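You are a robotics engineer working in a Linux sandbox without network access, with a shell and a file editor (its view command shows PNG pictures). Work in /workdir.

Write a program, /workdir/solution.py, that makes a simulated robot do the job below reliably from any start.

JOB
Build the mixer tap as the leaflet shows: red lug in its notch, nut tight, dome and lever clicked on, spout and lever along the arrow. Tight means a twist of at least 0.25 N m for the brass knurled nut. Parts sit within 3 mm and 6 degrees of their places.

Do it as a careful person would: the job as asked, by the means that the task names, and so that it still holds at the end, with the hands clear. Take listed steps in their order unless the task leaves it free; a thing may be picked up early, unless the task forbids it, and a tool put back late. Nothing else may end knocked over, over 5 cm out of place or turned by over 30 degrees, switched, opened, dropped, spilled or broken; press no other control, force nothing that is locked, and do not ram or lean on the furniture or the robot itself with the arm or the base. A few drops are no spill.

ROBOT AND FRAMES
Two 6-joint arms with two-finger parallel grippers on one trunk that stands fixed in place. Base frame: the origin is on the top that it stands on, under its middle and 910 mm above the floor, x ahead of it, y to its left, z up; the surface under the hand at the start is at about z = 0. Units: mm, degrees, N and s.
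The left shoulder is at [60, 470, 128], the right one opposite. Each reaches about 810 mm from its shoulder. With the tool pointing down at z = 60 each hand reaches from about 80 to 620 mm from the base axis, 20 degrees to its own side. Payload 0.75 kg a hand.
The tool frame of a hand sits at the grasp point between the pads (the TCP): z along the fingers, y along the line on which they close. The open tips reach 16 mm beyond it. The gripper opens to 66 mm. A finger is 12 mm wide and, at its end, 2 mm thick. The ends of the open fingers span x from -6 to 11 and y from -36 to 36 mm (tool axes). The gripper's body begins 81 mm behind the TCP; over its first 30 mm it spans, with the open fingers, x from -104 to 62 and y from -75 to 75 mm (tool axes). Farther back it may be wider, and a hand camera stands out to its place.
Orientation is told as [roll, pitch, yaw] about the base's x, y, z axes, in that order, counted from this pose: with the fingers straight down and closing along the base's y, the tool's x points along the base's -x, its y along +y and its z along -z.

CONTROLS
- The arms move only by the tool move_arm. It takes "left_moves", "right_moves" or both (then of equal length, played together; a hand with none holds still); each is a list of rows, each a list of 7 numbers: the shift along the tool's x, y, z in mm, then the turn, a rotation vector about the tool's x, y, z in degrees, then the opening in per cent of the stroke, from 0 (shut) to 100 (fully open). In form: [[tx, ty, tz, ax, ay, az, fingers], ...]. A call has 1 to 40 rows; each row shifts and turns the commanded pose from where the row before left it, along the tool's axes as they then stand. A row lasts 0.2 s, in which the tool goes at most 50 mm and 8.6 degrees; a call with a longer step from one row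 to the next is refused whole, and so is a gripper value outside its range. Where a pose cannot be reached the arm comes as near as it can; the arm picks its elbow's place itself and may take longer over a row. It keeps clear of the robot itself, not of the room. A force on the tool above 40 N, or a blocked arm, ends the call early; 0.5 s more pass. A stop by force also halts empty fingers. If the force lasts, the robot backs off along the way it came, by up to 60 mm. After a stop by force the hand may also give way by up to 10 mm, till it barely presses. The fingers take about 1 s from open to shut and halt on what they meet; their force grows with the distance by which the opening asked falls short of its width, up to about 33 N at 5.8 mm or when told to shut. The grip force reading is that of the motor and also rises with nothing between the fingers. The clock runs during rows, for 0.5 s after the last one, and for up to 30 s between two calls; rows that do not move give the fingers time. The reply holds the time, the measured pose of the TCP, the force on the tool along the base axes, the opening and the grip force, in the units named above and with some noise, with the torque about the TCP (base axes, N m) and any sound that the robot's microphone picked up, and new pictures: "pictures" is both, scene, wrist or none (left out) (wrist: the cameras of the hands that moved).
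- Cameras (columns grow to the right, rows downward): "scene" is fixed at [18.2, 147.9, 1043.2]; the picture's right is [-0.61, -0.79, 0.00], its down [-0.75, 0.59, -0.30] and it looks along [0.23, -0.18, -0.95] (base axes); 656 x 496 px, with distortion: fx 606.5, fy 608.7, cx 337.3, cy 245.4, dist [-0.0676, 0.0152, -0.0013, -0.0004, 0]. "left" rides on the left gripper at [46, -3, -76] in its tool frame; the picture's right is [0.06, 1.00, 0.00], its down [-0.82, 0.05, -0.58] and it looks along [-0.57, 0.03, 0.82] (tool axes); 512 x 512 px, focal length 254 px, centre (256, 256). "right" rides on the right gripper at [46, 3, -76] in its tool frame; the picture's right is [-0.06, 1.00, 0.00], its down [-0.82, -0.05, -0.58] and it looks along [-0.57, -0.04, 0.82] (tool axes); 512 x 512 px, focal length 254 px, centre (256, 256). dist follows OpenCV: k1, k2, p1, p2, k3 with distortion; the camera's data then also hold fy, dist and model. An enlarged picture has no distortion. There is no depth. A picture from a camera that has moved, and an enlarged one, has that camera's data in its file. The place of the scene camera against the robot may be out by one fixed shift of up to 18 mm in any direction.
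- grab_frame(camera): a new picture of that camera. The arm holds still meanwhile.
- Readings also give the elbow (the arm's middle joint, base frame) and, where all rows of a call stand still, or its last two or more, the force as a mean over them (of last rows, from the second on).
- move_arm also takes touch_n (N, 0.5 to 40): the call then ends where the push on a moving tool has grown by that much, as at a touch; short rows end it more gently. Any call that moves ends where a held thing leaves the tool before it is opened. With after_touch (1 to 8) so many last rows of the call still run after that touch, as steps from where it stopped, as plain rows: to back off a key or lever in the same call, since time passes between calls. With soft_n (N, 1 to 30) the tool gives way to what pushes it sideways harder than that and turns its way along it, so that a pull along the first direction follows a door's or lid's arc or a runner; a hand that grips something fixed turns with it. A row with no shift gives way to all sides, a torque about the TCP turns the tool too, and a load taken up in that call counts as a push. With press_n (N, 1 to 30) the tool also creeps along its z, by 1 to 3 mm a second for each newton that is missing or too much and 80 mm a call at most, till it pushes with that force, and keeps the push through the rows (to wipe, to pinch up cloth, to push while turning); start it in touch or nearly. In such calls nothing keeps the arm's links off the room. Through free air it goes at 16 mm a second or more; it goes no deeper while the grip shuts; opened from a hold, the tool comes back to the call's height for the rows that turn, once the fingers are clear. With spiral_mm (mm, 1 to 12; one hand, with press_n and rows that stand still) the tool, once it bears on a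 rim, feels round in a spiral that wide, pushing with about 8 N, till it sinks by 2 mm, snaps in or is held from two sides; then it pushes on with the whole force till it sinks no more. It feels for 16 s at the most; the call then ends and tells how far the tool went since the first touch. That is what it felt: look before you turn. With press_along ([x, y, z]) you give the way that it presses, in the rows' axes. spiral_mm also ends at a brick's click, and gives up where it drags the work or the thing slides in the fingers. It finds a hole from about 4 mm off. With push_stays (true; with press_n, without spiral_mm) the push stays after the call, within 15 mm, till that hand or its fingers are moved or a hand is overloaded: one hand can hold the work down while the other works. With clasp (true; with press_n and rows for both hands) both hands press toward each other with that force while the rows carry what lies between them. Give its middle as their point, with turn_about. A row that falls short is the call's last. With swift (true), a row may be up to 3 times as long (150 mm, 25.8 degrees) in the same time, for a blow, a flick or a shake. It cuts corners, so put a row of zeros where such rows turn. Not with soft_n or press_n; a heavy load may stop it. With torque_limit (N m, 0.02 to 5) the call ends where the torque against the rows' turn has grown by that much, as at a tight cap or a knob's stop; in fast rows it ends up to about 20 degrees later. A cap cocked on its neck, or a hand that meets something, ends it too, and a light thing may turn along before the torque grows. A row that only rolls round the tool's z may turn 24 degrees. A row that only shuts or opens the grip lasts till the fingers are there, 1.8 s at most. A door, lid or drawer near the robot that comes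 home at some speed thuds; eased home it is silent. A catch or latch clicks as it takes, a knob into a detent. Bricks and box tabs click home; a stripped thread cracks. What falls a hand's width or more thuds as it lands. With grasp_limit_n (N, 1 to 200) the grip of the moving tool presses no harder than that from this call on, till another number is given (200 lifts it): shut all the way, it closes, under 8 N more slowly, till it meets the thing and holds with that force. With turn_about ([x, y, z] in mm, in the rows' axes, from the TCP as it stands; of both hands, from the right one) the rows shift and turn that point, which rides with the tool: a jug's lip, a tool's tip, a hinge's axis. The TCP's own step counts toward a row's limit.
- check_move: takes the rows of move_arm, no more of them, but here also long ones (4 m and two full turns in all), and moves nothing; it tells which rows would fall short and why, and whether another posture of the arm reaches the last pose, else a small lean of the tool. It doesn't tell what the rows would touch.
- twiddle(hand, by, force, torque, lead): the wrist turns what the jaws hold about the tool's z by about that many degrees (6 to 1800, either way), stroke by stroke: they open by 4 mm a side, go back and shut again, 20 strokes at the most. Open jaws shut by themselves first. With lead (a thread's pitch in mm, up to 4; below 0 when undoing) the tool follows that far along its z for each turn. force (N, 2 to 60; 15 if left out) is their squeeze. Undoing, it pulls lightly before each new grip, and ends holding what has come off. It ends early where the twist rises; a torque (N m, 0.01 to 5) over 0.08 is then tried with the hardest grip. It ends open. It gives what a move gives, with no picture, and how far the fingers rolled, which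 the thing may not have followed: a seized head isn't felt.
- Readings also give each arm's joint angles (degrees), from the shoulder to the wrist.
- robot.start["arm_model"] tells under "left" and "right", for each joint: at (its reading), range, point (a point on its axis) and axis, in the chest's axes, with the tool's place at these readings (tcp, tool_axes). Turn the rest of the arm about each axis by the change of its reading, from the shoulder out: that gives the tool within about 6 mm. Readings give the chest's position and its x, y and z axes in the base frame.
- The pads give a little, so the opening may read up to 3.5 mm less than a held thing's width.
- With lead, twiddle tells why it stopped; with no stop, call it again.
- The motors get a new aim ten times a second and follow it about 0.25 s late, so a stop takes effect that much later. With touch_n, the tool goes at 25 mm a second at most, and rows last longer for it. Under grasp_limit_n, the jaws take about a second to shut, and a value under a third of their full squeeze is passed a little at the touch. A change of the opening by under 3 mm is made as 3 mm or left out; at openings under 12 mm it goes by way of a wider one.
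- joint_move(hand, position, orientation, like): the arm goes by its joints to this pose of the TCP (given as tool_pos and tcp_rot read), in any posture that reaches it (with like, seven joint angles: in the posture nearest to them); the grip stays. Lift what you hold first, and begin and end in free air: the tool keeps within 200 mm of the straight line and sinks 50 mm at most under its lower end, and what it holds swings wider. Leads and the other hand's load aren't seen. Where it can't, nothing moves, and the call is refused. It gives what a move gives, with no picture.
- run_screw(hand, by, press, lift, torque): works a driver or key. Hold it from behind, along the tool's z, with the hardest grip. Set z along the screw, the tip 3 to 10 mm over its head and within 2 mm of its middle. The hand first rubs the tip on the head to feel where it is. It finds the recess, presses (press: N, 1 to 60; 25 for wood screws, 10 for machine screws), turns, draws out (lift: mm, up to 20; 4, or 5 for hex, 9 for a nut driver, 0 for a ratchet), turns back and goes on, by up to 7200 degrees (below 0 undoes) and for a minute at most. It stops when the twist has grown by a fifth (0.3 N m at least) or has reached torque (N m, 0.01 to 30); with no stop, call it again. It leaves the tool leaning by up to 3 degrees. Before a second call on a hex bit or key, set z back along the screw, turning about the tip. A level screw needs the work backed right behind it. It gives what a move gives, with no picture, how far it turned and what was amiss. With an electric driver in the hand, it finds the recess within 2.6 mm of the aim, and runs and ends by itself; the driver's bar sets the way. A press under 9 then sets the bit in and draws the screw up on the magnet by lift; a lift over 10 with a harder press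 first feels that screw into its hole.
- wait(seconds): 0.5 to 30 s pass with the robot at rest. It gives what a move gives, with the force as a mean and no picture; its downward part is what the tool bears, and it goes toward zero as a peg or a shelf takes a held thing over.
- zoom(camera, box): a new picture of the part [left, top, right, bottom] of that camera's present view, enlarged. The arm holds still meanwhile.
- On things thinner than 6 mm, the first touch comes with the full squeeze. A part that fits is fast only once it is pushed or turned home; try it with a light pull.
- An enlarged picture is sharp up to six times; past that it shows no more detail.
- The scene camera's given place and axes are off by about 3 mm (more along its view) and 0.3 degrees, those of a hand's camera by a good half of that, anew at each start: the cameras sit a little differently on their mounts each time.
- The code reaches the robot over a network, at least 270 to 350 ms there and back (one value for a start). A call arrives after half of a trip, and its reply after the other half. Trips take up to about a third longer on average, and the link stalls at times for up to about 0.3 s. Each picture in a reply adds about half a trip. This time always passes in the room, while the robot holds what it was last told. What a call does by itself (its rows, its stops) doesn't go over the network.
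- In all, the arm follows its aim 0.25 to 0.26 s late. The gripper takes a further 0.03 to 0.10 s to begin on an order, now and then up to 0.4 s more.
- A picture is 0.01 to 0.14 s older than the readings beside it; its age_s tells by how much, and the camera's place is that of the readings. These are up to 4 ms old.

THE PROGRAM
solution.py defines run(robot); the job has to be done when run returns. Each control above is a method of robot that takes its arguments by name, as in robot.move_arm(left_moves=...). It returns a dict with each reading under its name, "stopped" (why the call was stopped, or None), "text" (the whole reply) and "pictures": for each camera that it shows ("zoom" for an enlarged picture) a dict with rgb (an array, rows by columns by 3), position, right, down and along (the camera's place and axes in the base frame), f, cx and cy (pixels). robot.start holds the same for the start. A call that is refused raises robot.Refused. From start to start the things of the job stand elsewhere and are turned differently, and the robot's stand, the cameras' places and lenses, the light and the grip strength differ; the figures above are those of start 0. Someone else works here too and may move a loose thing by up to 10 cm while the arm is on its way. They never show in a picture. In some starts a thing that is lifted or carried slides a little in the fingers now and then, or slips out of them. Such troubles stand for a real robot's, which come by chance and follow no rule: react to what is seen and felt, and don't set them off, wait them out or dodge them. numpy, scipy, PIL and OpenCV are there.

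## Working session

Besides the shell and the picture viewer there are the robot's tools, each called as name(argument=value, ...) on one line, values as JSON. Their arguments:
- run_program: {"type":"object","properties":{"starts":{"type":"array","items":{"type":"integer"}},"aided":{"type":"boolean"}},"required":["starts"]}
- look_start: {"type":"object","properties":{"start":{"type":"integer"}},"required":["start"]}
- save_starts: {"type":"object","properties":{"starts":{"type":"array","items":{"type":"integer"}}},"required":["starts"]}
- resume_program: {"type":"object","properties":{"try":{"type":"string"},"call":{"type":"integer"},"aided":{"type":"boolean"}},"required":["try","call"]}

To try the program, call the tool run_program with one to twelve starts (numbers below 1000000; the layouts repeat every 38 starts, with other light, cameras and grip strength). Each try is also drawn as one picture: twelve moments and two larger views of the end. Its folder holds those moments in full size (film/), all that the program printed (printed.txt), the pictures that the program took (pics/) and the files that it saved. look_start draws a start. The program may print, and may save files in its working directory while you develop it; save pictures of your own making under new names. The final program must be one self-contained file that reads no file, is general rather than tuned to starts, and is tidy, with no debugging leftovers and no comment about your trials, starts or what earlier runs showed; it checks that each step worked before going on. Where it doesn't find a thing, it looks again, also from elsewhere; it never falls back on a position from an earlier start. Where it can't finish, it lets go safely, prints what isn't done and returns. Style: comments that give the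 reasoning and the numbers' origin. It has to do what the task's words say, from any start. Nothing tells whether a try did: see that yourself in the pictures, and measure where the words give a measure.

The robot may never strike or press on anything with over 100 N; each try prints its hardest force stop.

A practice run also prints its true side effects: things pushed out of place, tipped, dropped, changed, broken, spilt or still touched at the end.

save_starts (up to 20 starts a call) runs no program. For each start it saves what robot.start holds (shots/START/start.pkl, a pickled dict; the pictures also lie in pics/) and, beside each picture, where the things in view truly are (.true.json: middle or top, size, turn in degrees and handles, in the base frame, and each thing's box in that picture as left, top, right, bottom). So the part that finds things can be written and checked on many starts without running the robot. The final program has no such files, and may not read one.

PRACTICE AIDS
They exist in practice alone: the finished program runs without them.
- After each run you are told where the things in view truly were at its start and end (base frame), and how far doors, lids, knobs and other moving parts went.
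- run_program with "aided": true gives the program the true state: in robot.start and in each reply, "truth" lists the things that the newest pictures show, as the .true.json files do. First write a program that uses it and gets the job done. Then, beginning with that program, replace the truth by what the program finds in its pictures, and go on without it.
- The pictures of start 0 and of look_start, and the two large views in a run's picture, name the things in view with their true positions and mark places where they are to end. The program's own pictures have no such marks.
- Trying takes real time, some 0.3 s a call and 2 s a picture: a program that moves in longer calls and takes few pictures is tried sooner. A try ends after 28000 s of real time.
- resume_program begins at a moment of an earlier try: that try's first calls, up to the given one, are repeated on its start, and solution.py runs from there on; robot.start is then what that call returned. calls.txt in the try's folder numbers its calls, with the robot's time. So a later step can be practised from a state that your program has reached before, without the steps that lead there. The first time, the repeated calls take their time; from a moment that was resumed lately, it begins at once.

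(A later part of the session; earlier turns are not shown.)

run_program(starts=[1074,1075,1076,1077,1078,1079])

```text
start 1074: the program ran to its end; ended at 1049 s after 386 calls; force stops 0; side effects: none; picture: runs/058_start1074/film.png
truly, at the start (base frame, mm): tap body block middle [277.0, -82.0, 84.0], turned 61.0 degrees; tap cartridge middle [184.0, 117.0, 42.0], turned -111.0 degrees; swivel spout middle [230.0, -308.0, 30.0], turned -14.0 degrees; chrome dome cover middle [283.0, 111.0, 36.0], turned 89.0 degrees; tap lever middle [338.0, 367.0, 19.0], turned 121.0 degrees; tap parts board middle [296.0, -62.0, 40.0], turned -90.0 degrees; tap leaflet middle [597.0, -78.0, 133.0], turned -102.0 degrees
truly, at the end (base frame, mm): tap body block middle [278.0, -81.0, 84.0], turned 61.0 degrees; tap cartridge middle [250.0, -134.0, 164.0], turned 59.0 degrees; swivel spout middle [289.0, -58.0, 133.0], turned 62.0 degrees; brass knurled nut middle [248.0, -133.0, 161.0], turned 102.0 degrees; chrome dome cover middle [248.0, -133.0, 157.0], turned 151.0 degrees; tap lever middle [267.0, -100.0, 205.0], turned 61.0 degrees
The nut is tight at 0.51 N m.
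Trying again: stopped in row 8 (left hand): the held thing left the tool; the commanded pose is now the measured one.
The lever is not in the fingers.
The tap is built.

start 1075: the program ran to its end; ended at 984 s after 357 calls; force stops 0; side effects: none; picture: runs/058_start1075/film.png
truly, at the start (base frame, mm): tap body block middle [226.0, -52.0, 84.0], turned 38.0 degrees; tap cartridge middle [88.0, 196.0, 17.0], turned -90.0 degrees; swivel spout middle [326.0, -283.0, 30.0], turned 28.0 degrees; brass knurled nut middle [242.0, 372.0, 14.0], turned -128.0 degrees; chrome dome cover middle [339.0, 138.0, 36.0], turned -15.0 degrees; tap lever middle [363.0, 397.0, 19.0], turned 64.0 degrees; tap parts board middle [290.0, -26.0, 40.0], turned -92.0 degrees; tap leaflet middle [599.0, 81.0, 133.0], turned -81.0 degrees
truly, at the end (base frame, mm): tap body block middle [224.0, -50.0, 84.0], turned 37.0 degrees; swivel spout middle [246.0, -36.0, 133.0], turned 36.0 degrees; chrome dome cover middle [176.0, -86.0, 157.0], turned -82.0 degrees; tap lever middle [206.0, -62.0, 205.0], turned 38.0 degrees
The nut is tight at 0.61 N m.
The tap is built.

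start 1076: the program ran to its end; ended at 938 s after 356 calls; force stops 0; side effects: none; picture: runs/058_start1076/film.png
truly, at the start (base frame, mm): tap body block middle [201.0, 4.0, 84.0], turned -92.0 degrees; tap cartridge middle [58.0, 135.0, 16.0], turned -100.0 degrees; swivel spout middle [285.0, -242.0, 30.0], turned -13.0 degrees; brass knurled nut middle [279.0, 269.0, 23.0], turned 134.0 degrees; chrome dome cover middle [280.0, 171.0, 36.0], turned 179.0 degrees; tap lever middle [352.0, 294.0, 28.0], turned 87.0 degrees; tap leaflet middle [555.0, 12.0, 133.0], turned -83.0 degrees; tap parts board middle [241.0, 2.0, 40.0], turned -92.0 degrees
truly, at the end (base frame, mm): tap body block middle [203.0, -1.0, 84.0], turned -93.0 degrees; swivel spout middle [201.0, -27.0, 133.0], turned -93.0 degrees; chrome dome cover middle [206.0, 59.0, 157.0], turned 161.0 degrees; tap lever middle [205.0, 21.0, 205.0], turned -92.0 degrees
The nut is tight at 0.61 N m.
Trying again: the lever is not where it should be.
The tap is built.

start 1077: the program ran to its end; ended at 1067 s after 397 calls; force stops 0; side effects: none; picture: runs/058_start1077/film.png
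truly, at the start (base frame, mm): tap body block middle [297.0, 7.0, 84.0], turned -18.0 degrees; tap cartridge middle [281.0, 172.0, 42.0], turned 44.0 degrees; swivel spout middle [289.0, -200.0, 67.0], turned -2.0 degrees; brass knurled nut middle [297.0, 290.0, 23.0], turned -3.0 degrees; chrome dome cover middle [163.0, 291.0, 36.0], turned 82.0 degrees; tap lever middle [437.0, 307.0, 28.0], turned -64.0 degrees; tap parts board middle [291.0, 0.0, 40.0], turned -92.0 degrees; tap leaflet middle [589.0, -48.0, 133.0], turned -93.0 degrees
truly, at the end (base frame, mm): tap body block middle [297.0, 3.0, 84.0], turned -17.0 degrees; tap cartridge middle [240.0, 18.0, 164.0], turned -15.0 degrees; swivel spout middle [322.0, -3.0, 133.0], turned -16.0 degrees; brass knurled nut middle [240.0, 20.0, 161.0], turned -67.0 degrees; chrome dome cover middle [240.0, 20.0, 157.0], turned 75.0 degrees; tap lever middle [277.0, 9.0, 205.0], turned -16.0 degrees
Trying again: stopped in row 5 (left hand): the held thing left the tool; the commanded pose is now the measured one.
The nut is not in the fingers.
The nut is tight at 0.50 N m.
Trying again: stopped in row 5 (left hand): the held thing left the tool; the commanded pose is now the measured one.
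The dome is not in the fingers.
The tap is built.

start 1078: the program ran to its end; ended at 1173 s after 467 calls; force stops 0; side effects: none; picture: runs/058_start1078/film.png
truly, at the start (base frame, mm): tap body block middle [290.0, 28.0, 84.0], turned -180.0 degrees; tap cartridge middle [174.0, 222.0, 42.0], turned -89.0 degrees; swivel spout middle [325.0, -190.0, 30.0], turned 119.0 degrees; brass knurled nut middle [335.0, 261.0, 23.0], turned -65.0 degrees; chrome dome cover middle [153.0, 359.0, 32.0], turned -68.0 degrees; tap lever middle [451.0, 281.0, 28.0], turned -16.0 degrees; tap parts board middle [293.0, 12.0, 40.0], turned -91.0 degrees; tap leaflet middle [590.0, -26.0, 133.0], turned -94.0 degrees
truly, at the end (base frame, mm): tap body block middle [294.0, 36.0, 84.0], turned -177.0 degrees; swivel spout middle [268.0, 34.0, 133.0], turned -176.0 degrees; chrome dome cover middle [353.0, 39.0, 157.0], turned -67.0 degrees; tap lever middle [316.0, 37.0, 205.0], turned -177.0 degrees
The nut is tight at 0.52 N m.
The dome has slid in the fingers; taking it afresh.
Trying again: stopped in row 11 (left hand): the held thing left the tool; the commanded pose is now the measured one.
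The dome is not in the fingers.
Trying again: stopped in row 7 (left hand): the held thing left the tool; the commanded pose is now the measured one.
The dome is not in the fingers.
The tap is built.

start 1079: the program ran to its end; ended at 1000 s after 373 calls; force stops 0; side effects: none; picture: runs/058_start1079/film.png
truly, at the start (base frame, mm): tap body block middle [248.0, -47.0, 84.0], turned -94.0 degrees; tap cartridge middle [163.0, 149.0, 42.0], turned -100.0 degrees; swivel spout middle [248.0, -325.0, 27.0], turned -103.0 degrees; brass knurled nut middle [288.0, 210.0, 23.0], turned 16.0 degrees; chrome dome cover middle [139.0, 230.0, 33.0], turned 15.0 degrees; tap lever middle [323.0, 306.0, 13.0], turned -11.0 degrees; tap parts board middle [288.0, -49.0, 40.0], turned -94.0 degrees; tap leaflet middle [606.0, 4.0, 133.0], turned -87.0 degrees
truly, at the end (base frame, mm): tap body block middle [248.0, -45.0, 84.0], turned -93.0 degrees; tap cartridge middle [250.0, 15.0, 164.0], turned -93.0 degrees; swivel spout middle [246.0, -71.0, 133.0], turned -94.0 degrees; brass knurled nut middle [251.0, 15.0, 161.0], turned -166.0 degrees; chrome dome cover middle [251.0, 15.0, 157.0], turned 53.0 degrees; tap lever middle [248.0, -24.0, 205.0], turned -95.0 degrees
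Trying again: stopped in row 5 (right hand): the held thing left the tool; the commanded pose is now the measured one.
The spout is not in the fingers.
Trying again: the nut is not where it should be.
The nut is tight at 0.55 N m.
The tap is built.
```

View /workdir/runs/058_start1078/film.png

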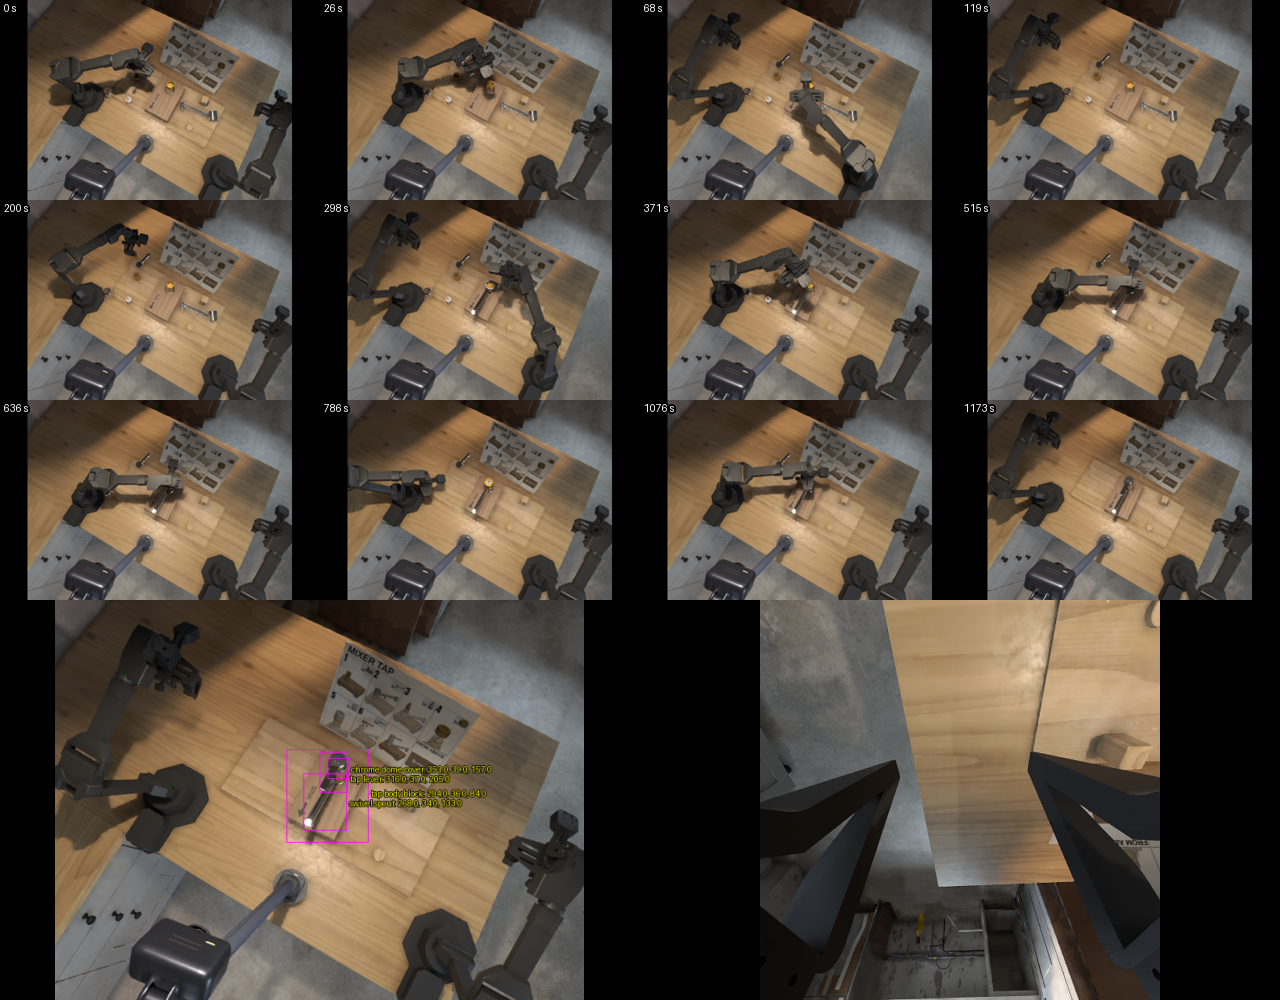

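run_program(starts=[1080,1081,1082,1083,1084,1085])

```text
start 1080: the program ran to its end; ended at 1000 s after 368 calls; force stops 0; side effects: none; picture: runs/059_start1080/film.png
truly, at the start (base frame, mm): tap body block middle [198.0, 45.0, 84.0], turned 173.0 degrees; tap cartridge middle [258.0, -106.0, 42.0], turned -14.0 degrees; swivel spout middle [273.0, -266.0, 25.0], turned 96.0 degrees; brass knurled nut middle [170.0, 261.0, 23.0], turned 16.0 degrees; chrome dome cover middle [242.0, 205.0, 36.0], turned -88.0 degrees; tap lever middle [336.0, 307.0, 28.0], turned -120.0 degrees; tap parts board middle [245.0, 10.0, 40.0], turned -88.0 degrees; tap leaflet middle [564.0, 26.0, 133.0], turned -95.0 degrees
truly, at the end (base frame, mm): tap body block middle [205.0, 42.0, 84.0], turned 173.0 degrees; swivel spout middle [179.0, 43.0, 133.0], turned 174.0 degrees; brass knurled nut middle [264.0, 34.0, 161.0], turned -29.0 degrees; chrome dome cover middle [264.0, 34.0, 157.0], turned -92.0 degrees; tap lever middle [227.0, 38.0, 205.0], turned 174.0 degrees
The nut is tight at 0.54 N m.
The tap is built.

start 1081: the program ran to its end; ended at 1004 s after 349 calls; force stops 0; side effects: none; picture: runs/059_start1081/film.png
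truly, at the start (base frame, mm): tap body block middle [244.0, -17.0, 84.0], turned -90.0 degrees; tap cartridge middle [148.0, 270.0, 42.0], turned -156.0 degrees; swivel spout middle [177.0, -191.0, 29.0], turned 178.0 degrees; brass knurled nut middle [255.0, 282.0, 23.0], turned -89.0 degrees; chrome dome cover middle [315.0, 163.0, 36.0], turned -60.0 degrees; tap lever middle [376.0, 284.0, 28.0], turned 19.0 degrees; tap parts board middle [284.0, -17.0, 40.0], turned -90.0 degrees; tap leaflet middle [563.0, -12.0, 133.0], turned -90.0 degrees
truly, at the end (base frame, mm): tap body block middle [246.0, -18.0, 84.0], turned -91.0 degrees; swivel spout middle [243.0, -44.0, 133.0], turned -93.0 degrees; brass knurled nut middle [247.0, 42.0, 161.0], turned -95.0 degrees; chrome dome cover middle [247.0, 42.0, 157.0], turned -86.0 degrees; tap lever middle [246.0, 3.0, 205.0], turned -92.0 degrees
The nut is tight at 0.50 N m.
Trying again: the dome is not where it should be.
The tap is built.

start 1082: the program ran to its end; ended at 1101 s after 397 calls; force stops 0; side effects: none; picture: runs/059_start1082/film.png
truly, at the start (base frame, mm): tap body block middle [208.0, -57.0, 84.0], turned -139.0 degrees; tap cartridge middle [143.0, 357.0, 33.0], turned 178.0 degrees; swivel spout middle [260.0, -262.0, 30.0], turned 88.0 degrees; brass knurled nut middle [265.0, 335.0, 20.0], turned 74.0 degrees; chrome dome cover middle [296.0, 171.0, 36.0], turned -97.0 degrees; tap lever middle [427.0, 308.0, 15.0], turned -28.0 degrees; tap parts board middle [266.0, -22.0, 40.0], turned -97.0 degrees; tap leaflet middle [599.0, -57.0, 133.0], turned -92.0 degrees
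truly, at the end (base frame, mm): tap body block middle [210.0, -57.0, 84.0], turned -139.0 degrees; tap cartridge middle [254.0, -17.0, 164.0], turned -140.0 degrees; swivel spout middle [190.0, -74.0, 133.0], turned -139.0 degrees; chrome dome cover middle [255.0, -18.0, 157.0], turned -112.0 degrees; tap lever middle [227.0, -44.0, 205.0], turned -137.0 degrees
Trying again: the robot keeps its arm from going there.
Trying again: the robot keeps its arm from going there.
Trying again: the nut is not where it should be.
The nut is tight at 0.53 N m.
The tap is built.

start 1083: the program ran to its end; ended at 1658 s after 585 calls; force stops 0; side effects: none; picture: runs/059_start1083/film.png
truly, at the start (base frame, mm): tap body block middle [209.0, 8.0, 84.0], turned 99.0 degrees; tap cartridge middle [167.0, 293.0, 42.0], turned -89.0 degrees; swivel spout middle [301.0, -172.0, 67.0], turned 1.0 degrees; brass knurled nut middle [206.0, 375.0, 21.0], turned 10.0 degrees; chrome dome cover middle [210.0, 206.0, 36.0], turned -9.0 degrees; tap lever middle [440.0, 337.0, 28.0], turned -32.0 degrees; tap parts board middle [293.0, 28.0, 40.0], turned -89.0 degrees; tap leaflet middle [592.0, -66.0, 133.0], turned -80.0 degrees
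truly, at the end (base frame, mm): tap body block middle [211.0, 7.0, 84.0], turned 99.0 degrees; swivel spout middle [205.0, 32.0, 133.0], turned 100.0 degrees; chrome dome cover middle [220.0, -52.0, 157.0], turned 63.0 degrees; tap lever middle [214.0, -15.0, 205.0], turned 99.0 degrees
Trying again: stopped in row 10 (left hand): the held thing left the tool; the commanded pose is now the measured one.
The cartridge is not in the fingers.
The nut is tight at 0.54 N m.
Trying again: stopped in row 9 (left hand): the held thing left the tool; the commanded pose is now the measured one.
The dome is not in the fingers.
Trying again: the dome is not where it should be.
Trying again: stopped in row 6 (left hand): the held thing left the tool; the commanded pose is now the measured one.
The dome is not in the fingers.
The tap is built.

start 1084: the program ran to its end; ended at 939 s after 342 calls; force stops 0; side effects: none; picture: runs/059_start1084/film.png
truly, at the start (base frame, mm): tap body block middle [244.0, -78.0, 84.0], turned -25.0 degrees; tap cartridge middle [142.0, 128.0, 42.0], turned 135.0 degrees; swivel spout middle [290.0, -338.0, 25.0], turned -50.0 degrees; chrome dome cover middle [280.0, 152.0, 36.0], turned -92.0 degrees; tap lever middle [391.0, 364.0, 19.0], turned 173.0 degrees; tap parts board middle [268.0, -42.0, 40.0], turned -92.0 degrees; tap leaflet middle [584.0, -124.0, 133.0], turned -84.0 degrees
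truly, at the end (base frame, mm): tap body block middle [243.0, -76.0, 84.0], turned -25.0 degrees; swivel spout middle [266.0, -87.0, 133.0], turned -25.0 degrees; chrome dome cover middle [188.0, -50.0, 157.0], turned -105.0 degrees; tap lever middle [223.0, -67.0, 205.0], turned -25.0 degrees
The nut is tight at 0.60 N m.
The tap is built.

start 1085: the program ran to its end; ended at 1283 s after 474 calls; force stops 0; side effects: none; picture: runs/059_start1085/film.png
truly, at the start (base frame, mm): tap body block middle [246.0, -13.0, 84.0], turned -89.0 degrees; tap cartridge middle [188.0, 145.0, 42.0], turned -91.0 degrees; swivel spout middle [326.0, -229.0, 30.0], turned 89.0 degrees; brass knurled nut middle [220.0, 347.0, 19.0], turned 98.0 degrees; chrome dome cover middle [142.0, 261.0, 36.0], turned -180.0 degrees; tap lever middle [384.0, 366.0, 12.0], turned 127.0 degrees; tap parts board middle [286.0, -13.0, 40.0], turned -89.0 degrees; tap leaflet middle [594.0, -21.0, 133.0], turned -81.0 degrees
truly, at the end (base frame, mm): tap body block middle [248.0, -16.0, 84.0], turned -90.0 degrees; tap cartridge middle [247.0, 43.0, 164.0], turned -92.0 degrees; swivel spout middle [245.0, -42.0, 133.0], turned -92.0 degrees; brass knurled nut middle [248.0, 44.0, 161.0], turned 68.0 degrees; chrome dome cover middle [248.0, 44.0, 157.0], turned -166.0 degrees; tap lever middle [249.0, 5.0, 205.0], turned -89.0 degrees
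The nut is tight at 0.50 N m.
The tap is built.
```

run_program(starts=[1086,1087,1088,1089,1090,1091])

```text
start 1086: the program ran to its end; ended at 963 s after 375 calls; force stops 0; side effects: none; picture: runs/060_start1086/film.png
truly, at the start (base frame, mm): tap body block middle [190.0, 35.0, 84.0], turned 8.0 degrees; tap cartridge middle [84.0, 210.0, 18.0], turned 84.0 degrees; swivel spout middle [209.0, -270.0, 25.0], turned 101.0 degrees; brass knurled nut middle [356.0, 352.0, 19.0], turned 0.0 degrees; chrome dome cover middle [289.0, 195.0, 36.0], turned -98.0 degrees; tap lever middle [228.0, 328.0, 28.0], turned 48.0 degrees; tap parts board middle [256.0, 3.0, 40.0], turned -98.0 degrees; tap leaflet middle [609.0, 24.0, 133.0], turned -102.0 degrees
truly, at the end (base frame, mm): tap body block middle [184.0, 37.0, 84.0], turned 5.0 degrees; tap cartridge middle [125.0, 30.0, 164.0], turned 5.0 degrees; swivel spout middle [210.0, 40.0, 133.0], turned 6.0 degrees; chrome dome cover middle [125.0, 32.0, 157.0], turned -167.0 degrees; tap lever middle [163.0, 36.0, 205.0], turned 6.0 degrees
Trying again: the cartridge is not where it should be.
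The nut is tight at 0.51 N m.
The tap is built.

start 1087: the program ran to its end; ended at 852 s after 340 calls; force stops 0; side effects: none; picture: runs/060_start1087/film.png
truly, at the start (base frame, mm): tap body block middle [292.0, -2.0, 84.0], turned -176.0 degrees; tap cartridge middle [167.0, 163.0, 42.0], turned -90.0 degrees; swivel spout middle [296.0, -246.0, 30.0], turned 74.0 degrees; brass knurled nut middle [288.0, 287.0, 23.0], turned 59.0 degrees; chrome dome cover middle [251.0, 153.0, 36.0], turned 126.0 degrees; tap lever middle [393.0, 213.0, 28.0], turned -93.0 degrees; tap parts board middle [308.0, 2.0, 40.0], turned -90.0 degrees; tap leaflet middle [596.0, 54.0, 133.0], turned -96.0 degrees
truly, at the end (base frame, mm): tap body block middle [295.0, 9.0, 84.0], turned -172.0 degrees; swivel spout middle [269.0, 6.0, 133.0], turned -172.0 degrees; chrome dome cover middle [354.0, 17.0, 157.0], turned 123.0 degrees; tap lever middle [317.0, 13.0, 205.0], turned -173.0 degrees
The nut is tight at 0.58 N m.
The tap is built.

start 1088: the program ran to its end; ended at 933 s after 362 calls; force stops 0; side effects: none; picture: runs/060_start1088/film.png
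truly, at the start (base frame, mm): tap body block middle [284.0, -35.0, 84.0], turned -81.0 degrees; tap cartridge middle [136.0, 67.0, 33.0], turned -81.0 degrees; swivel spout middle [345.0, -298.0, 29.0], turned 100.0 degrees; brass knurled nut middle [209.0, 280.0, 23.0], turned -94.0 degrees; chrome dome cover middle [230.0, 160.0, 36.0], turned -97.0 degrees; tap lever middle [393.0, 352.0, 19.0], turned -43.0 degrees; tap parts board middle [308.0, -41.0, 40.0], turned -89.0 degrees; tap leaflet middle [601.0, -69.0, 133.0], turned -97.0 degrees
truly, at the end (base frame, mm): tap body block middle [289.0, -38.0, 84.0], turned -82.0 degrees; swivel spout middle [292.0, -64.0, 133.0], turned -82.0 degrees; chrome dome cover middle [281.0, 21.0, 157.0], turned -109.0 degrees; tap lever middle [286.0, -17.0, 205.0], turned -82.0 degrees
Trying again: a pose is out of reach.
The nut is tight at 0.57 N m.
The tap is built.

start 1089: the program ran to its end; ended at 1044 s after 416 calls; force stops 0; side effects: none; picture: runs/060_start1089/film.png
truly, at the start (base frame, mm): tap body block middle [188.0, 14.0, 80.0], turned -174.0 degrees; tap cartridge middle [138.0, 263.0, 42.0], turned 115.0 degrees; swivel spout middle [293.0, -228.0, 67.0], turned 2.0 degrees; brass knurled nut middle [210.0, 328.0, 19.0], turned -11.0 degrees; chrome dome cover middle [250.0, -134.0, 36.0], turned -56.0 degrees; tap lever middle [349.0, 336.0, 15.0], turned 166.0 degrees; tap parts board middle [279.0, -28.0, 40.0], turned -88.0 degrees
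truly, at the end (base frame, mm): tap body block middle [192.0, 13.0, 80.0], turned -175.0 degrees; swivel spout middle [164.0, 10.0, 128.0], turned -175.0 degrees; brass knurled nut middle [248.0, 18.0, 160.0], turned -166.0 degrees; chrome dome cover middle [248.0, 18.0, 156.0], turned -47.0 degrees; tap lever middle [208.0, 12.0, 202.0], turned -173.0 degrees
The nut is tight at 0.54 N m.
The lever has slid in the fingers; taking it afresh.
The tap is built.

start 1090: the program ran to its end; ended at 877 s after 336 calls; force stops 0; side effects: none; picture: runs/060_start1090/film.png
truly, at the start (base frame, mm): tap body block middle [252.0, -44.0, 84.0], turned -14.0 degrees; tap cartridge middle [163.0, 171.0, 42.0], turned 17.0 degrees; swivel spout middle [264.0, -287.0, 30.0], turned 19.0 degrees; brass knurled nut middle [306.0, 272.0, 23.0], turned -22.0 degrees; chrome dome cover middle [273.0, 187.0, 36.0], turned -67.0 degrees; tap lever middle [426.0, 208.0, 28.0], turned -82.0 degrees; tap parts board middle [290.0, -13.0, 40.0], turned -91.0 degrees; tap leaflet middle [591.0, 25.0, 133.0], turned -84.0 degrees
truly, at the end (base frame, mm): tap body block middle [253.0, -39.0, 84.0], turned -16.0 degrees; swivel spout middle [278.0, -47.0, 133.0], turned -17.0 degrees; chrome dome cover middle [196.0, -22.0, 157.0], turned -81.0 degrees; tap lever middle [233.0, -33.0, 205.0], turned -17.0 degrees
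The nut is tight at 0.52 N m.
The tap is built.

start 1091: the program ran to its end; ended at 1084 s after 440 calls; force stops 0; side effects: none; picture: runs/060_start1091/film.png
truly, at the start (base frame, mm): tap body block middle [233.0, -72.0, 84.0], turned -177.0 degrees; tap cartridge middle [89.0, 291.0, 18.0], turned 90.0 degrees; swivel spout middle [281.0, -315.0, 25.0], turned 118.0 degrees; chrome dome cover middle [181.0, 177.0, 36.0], turned 173.0 degrees; tap lever middle [340.0, 240.0, 28.0], turned 9.0 degrees; tap parts board middle [265.0, -26.0, 40.0], turned -94.0 degrees; tap leaflet middle [599.0, -95.0, 133.0], turned -87.0 degrees
truly, at the end (base frame, mm): tap body block middle [243.0, -68.0, 84.0], turned -175.0 degrees; swivel spout middle [217.0, -70.0, 133.0], turned -176.0 degrees; chrome dome cover middle [303.0, -63.0, 157.0], turned 132.0 degrees; tap lever middle [265.0, -66.0, 205.0], turned -176.0 degrees
Trying again: the robot keeps its arm from going there.
Trying again: the robot keeps its arm from going there.
Trying again: the robot keeps its arm from going there.
Trying again: the robot keeps its arm from going there.
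Trying again: the robot keeps its arm from going there.
The nut is tight at 0.51 N m.
The tap is built.
```

run_program(starts=[1092,1093,1094,1095,1096,1097])

```text
start 1092: the program ran to its end; ended at 982 s after 360 calls; force stops 0; side effects: none; picture: runs/061_start1092/film.png
truly, at the start (base frame, mm): tap body block middle [284.0, -44.0, 84.0], turned 132.0 degrees; tap cartridge middle [102.0, 210.0, 18.0], turned 81.0 degrees; swivel spout middle [295.0, -244.0, 67.0], turned -2.0 degrees; brass knurled nut middle [274.0, 223.0, 23.0], turned -13.0 degrees; chrome dome cover middle [310.0, 150.0, 36.0], turned -92.0 degrees; tap lever middle [372.0, 316.0, 28.0], turned 78.0 degrees; tap parts board middle [297.0, -44.0, 40.0], turned -92.0 degrees; tap leaflet middle [617.0, -44.0, 133.0], turned -87.0 degrees
truly, at the end (base frame, mm): tap body block middle [287.0, -43.0, 84.0], turned 132.0 degrees; swivel spout middle [269.0, -25.0, 133.0], turned 133.0 degrees; chrome dome cover middle [327.0, -87.0, 157.0], turned -20.0 degrees; tap lever middle [301.0, -60.0, 205.0], turned 133.0 degrees
The nut is tight at 0.51 N m.
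The tap is built.

start 1093: the program ran to its end; ended at 1059 s after 404 calls; force stops 0; side effects: none; picture: runs/061_start1093/film.png
truly, at the start (base frame, mm): tap body block middle [295.0, -17.0, 84.0], turned 139.0 degrees; tap cartridge middle [460.0, 385.0, 18.0], turned -8.0 degrees; swivel spout middle [317.0, -294.0, 35.0], turned 161.0 degrees; brass knurled nut middle [219.0, 248.0, 23.0], turned 114.0 degrees; chrome dome cover middle [339.0, 181.0, 36.0], turned -5.0 degrees; tap lever middle [335.0, 293.0, 28.0], turned -79.0 degrees; tap parts board middle [304.0, -17.0, 40.0], turned -91.0 degrees; tap leaflet middle [612.0, -17.0, 133.0], turned -94.0 degrees
truly, at the end (base frame, mm): tap body block middle [301.0, -15.0, 84.0], turned 140.0 degrees; tap cartridge middle [348.0, -53.0, 164.0], turned 140.0 degrees; swivel spout middle [281.0, 1.0, 133.0], turned 140.0 degrees; brass knurled nut middle [347.0, -54.0, 161.0], turned 157.0 degrees; chrome dome cover middle [347.0, -54.0, 157.0], turned 102.0 degrees; tap lever middle [318.0, -30.0, 205.0], turned 140.0 degrees
The nut is tight at 0.53 N m.
Trying again: the dome is not where it should be.
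The tap is built.

start 1094: the program ran to its end; ended at 1314 s after 495 calls; force stops 0; side effects: none; picture: runs/061_start1094/film.png
truly, at the start (base frame, mm): tap body block middle [306.0, -3.0, 84.0], turned -10.0 degrees; tap cartridge middle [284.0, 168.0, 42.0], turned -177.0 degrees; swivel spout middle [318.0, -284.0, 26.0], turned -70.0 degrees; brass knurled nut middle [262.0, 331.0, 23.0], turned -123.0 degrees; chrome dome cover middle [130.0, 313.0, 34.0], turned -32.0 degrees; tap lever middle [390.0, 257.0, 28.0], turned 127.0 degrees; tap parts board middle [289.0, 2.0, 40.0], turned -89.0 degrees; tap leaflet middle [605.0, -50.0, 133.0], turned -101.0 degrees
truly, at the end (base frame, mm): tap body block middle [305.0, -4.0, 84.0], turned -9.0 degrees; tap cartridge middle [245.0, 5.0, 164.0], turned -13.0 degrees; swivel spout middle [330.0, -9.0, 133.0], turned -10.0 degrees; chrome dome cover middle [246.0, 6.0, 157.0], turned 97.0 degrees; tap lever middle [283.0, 0.0, 205.0], turned -9.0 degrees
Trying again: the cartridge is not where it should be.
The nut is tight at 0.55 N m.
The tap is built.

start 1095: the program ran to its end; ended at 848 s after 333 calls; force stops 0; side effects: none; picture: runs/061_start1095/film.png
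truly, at the start (base frame, mm): tap body block middle [292.0, -16.0, 84.0], turned -83.0 degrees; tap cartridge middle [191.0, 295.0, 42.0], turned -118.0 degrees; swivel spout middle [288.0, -200.0, 67.0], turned -3.0 degrees; brass knurled nut middle [289.0, 340.0, 23.0], turned -110.0 degrees; chrome dome cover middle [326.0, 202.0, 36.0], turned 151.0 degrees; tap lever middle [433.0, 295.0, 28.0], turned 54.0 degrees; tap parts board middle [291.0, 0.0, 40.0], turned -93.0 degrees; tap leaflet middle [610.0, -28.0, 133.0], turned -95.0 degrees
truly, at the end (base frame, mm): tap body block middle [293.0, -15.0, 84.0], turned -83.0 degrees; swivel spout middle [295.0, -41.0, 133.0], turned -83.0 degrees; chrome dome cover middle [285.0, 44.0, 157.0], turned 131.0 degrees; tap lever middle [290.0, 7.0, 205.0], turned -82.0 degrees
The nut is tight at 0.50 N m.
The tap is built.

start 1096: the program ran to its end; ended at 1016 s after 340 calls; force stops 0; side effects: none; picture: runs/061_start1096/film.png
truly, at the start (base frame, mm): tap body block middle [253.0, -28.0, 84.0], turned -88.0 degrees; tap cartridge middle [82.0, 76.0, 19.0], turned 92.0 degrees; swivel spout middle [266.0, -275.0, 30.0], turned 117.0 degrees; brass knurled nut middle [226.0, 282.0, 23.0], turned -178.0 degrees; chrome dome cover middle [290.0, 169.0, 36.0], turned -88.0 degrees; tap lever middle [392.0, 251.0, 28.0], turned 75.0 degrees; tap parts board middle [293.0, -26.0, 40.0], turned -88.0 degrees; tap leaflet middle [598.0, -102.0, 133.0], turned -83.0 degrees
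truly, at the end (base frame, mm): tap body block middle [253.0, -28.0, 84.0], turned -88.0 degrees; tap cartridge middle [82.0, 76.0, 19.0], turned 92.0 degrees; swivel spout middle [266.0, -275.0, 30.0], turned 117.0 degrees; brass knurled nut middle [226.0, 282.0, 23.0], turned -178.0 degrees; chrome dome cover middle [290.0, 169.0, 36.0], turned -88.0 degrees; tap lever middle [392.0, 251.0, 28.0], turned 75.0 degrees
Trying again: neither hand can reach the spout on the tap.
Trying again: the block is not where it should be.
Trying again: the block is not where it should be.
Stopped: the spout is nowhere to be seen. Not done: spout, cartridge, nut, dome, lever.

start 1097: the program ran to its end; ended at 894 s after 352 calls; force stops 1, the hardest at 41 N; side effects: none; picture: runs/061_start1097/film.png
truly, at the start (base frame, mm): tap body block middle [194.0, -76.0, 80.0], turned -177.0 degrees; tap cartridge middle [147.0, 50.0, 42.0], turned -70.0 degrees; swivel spout middle [246.0, -226.0, 30.0], turned 22.0 degrees; brass knurled nut middle [240.0, 372.0, 14.0], turned -27.0 degrees; chrome dome cover middle [304.0, 101.0, 36.0], turned 155.0 degrees; tap lever middle [411.0, 374.0, 13.0], turned 90.0 degrees; tap parts board middle [290.0, -12.0, 40.0], turned -91.0 degrees; tap leaflet middle [595.0, -11.0, 133.0], turned -101.0 degrees
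truly, at the end (base frame, mm): tap body block middle [200.0, -75.0, 80.0], turned -177.0 degrees; swivel spout middle [172.0, -75.0, 128.0], turned -177.0 degrees; chrome dome cover middle [257.0, -71.0, 156.0], turned -171.0 degrees; tap lever middle [216.0, -71.0, 202.0], turned 180.0 degrees
The nut is tight at 0.50 N m.
The tap is built.
```

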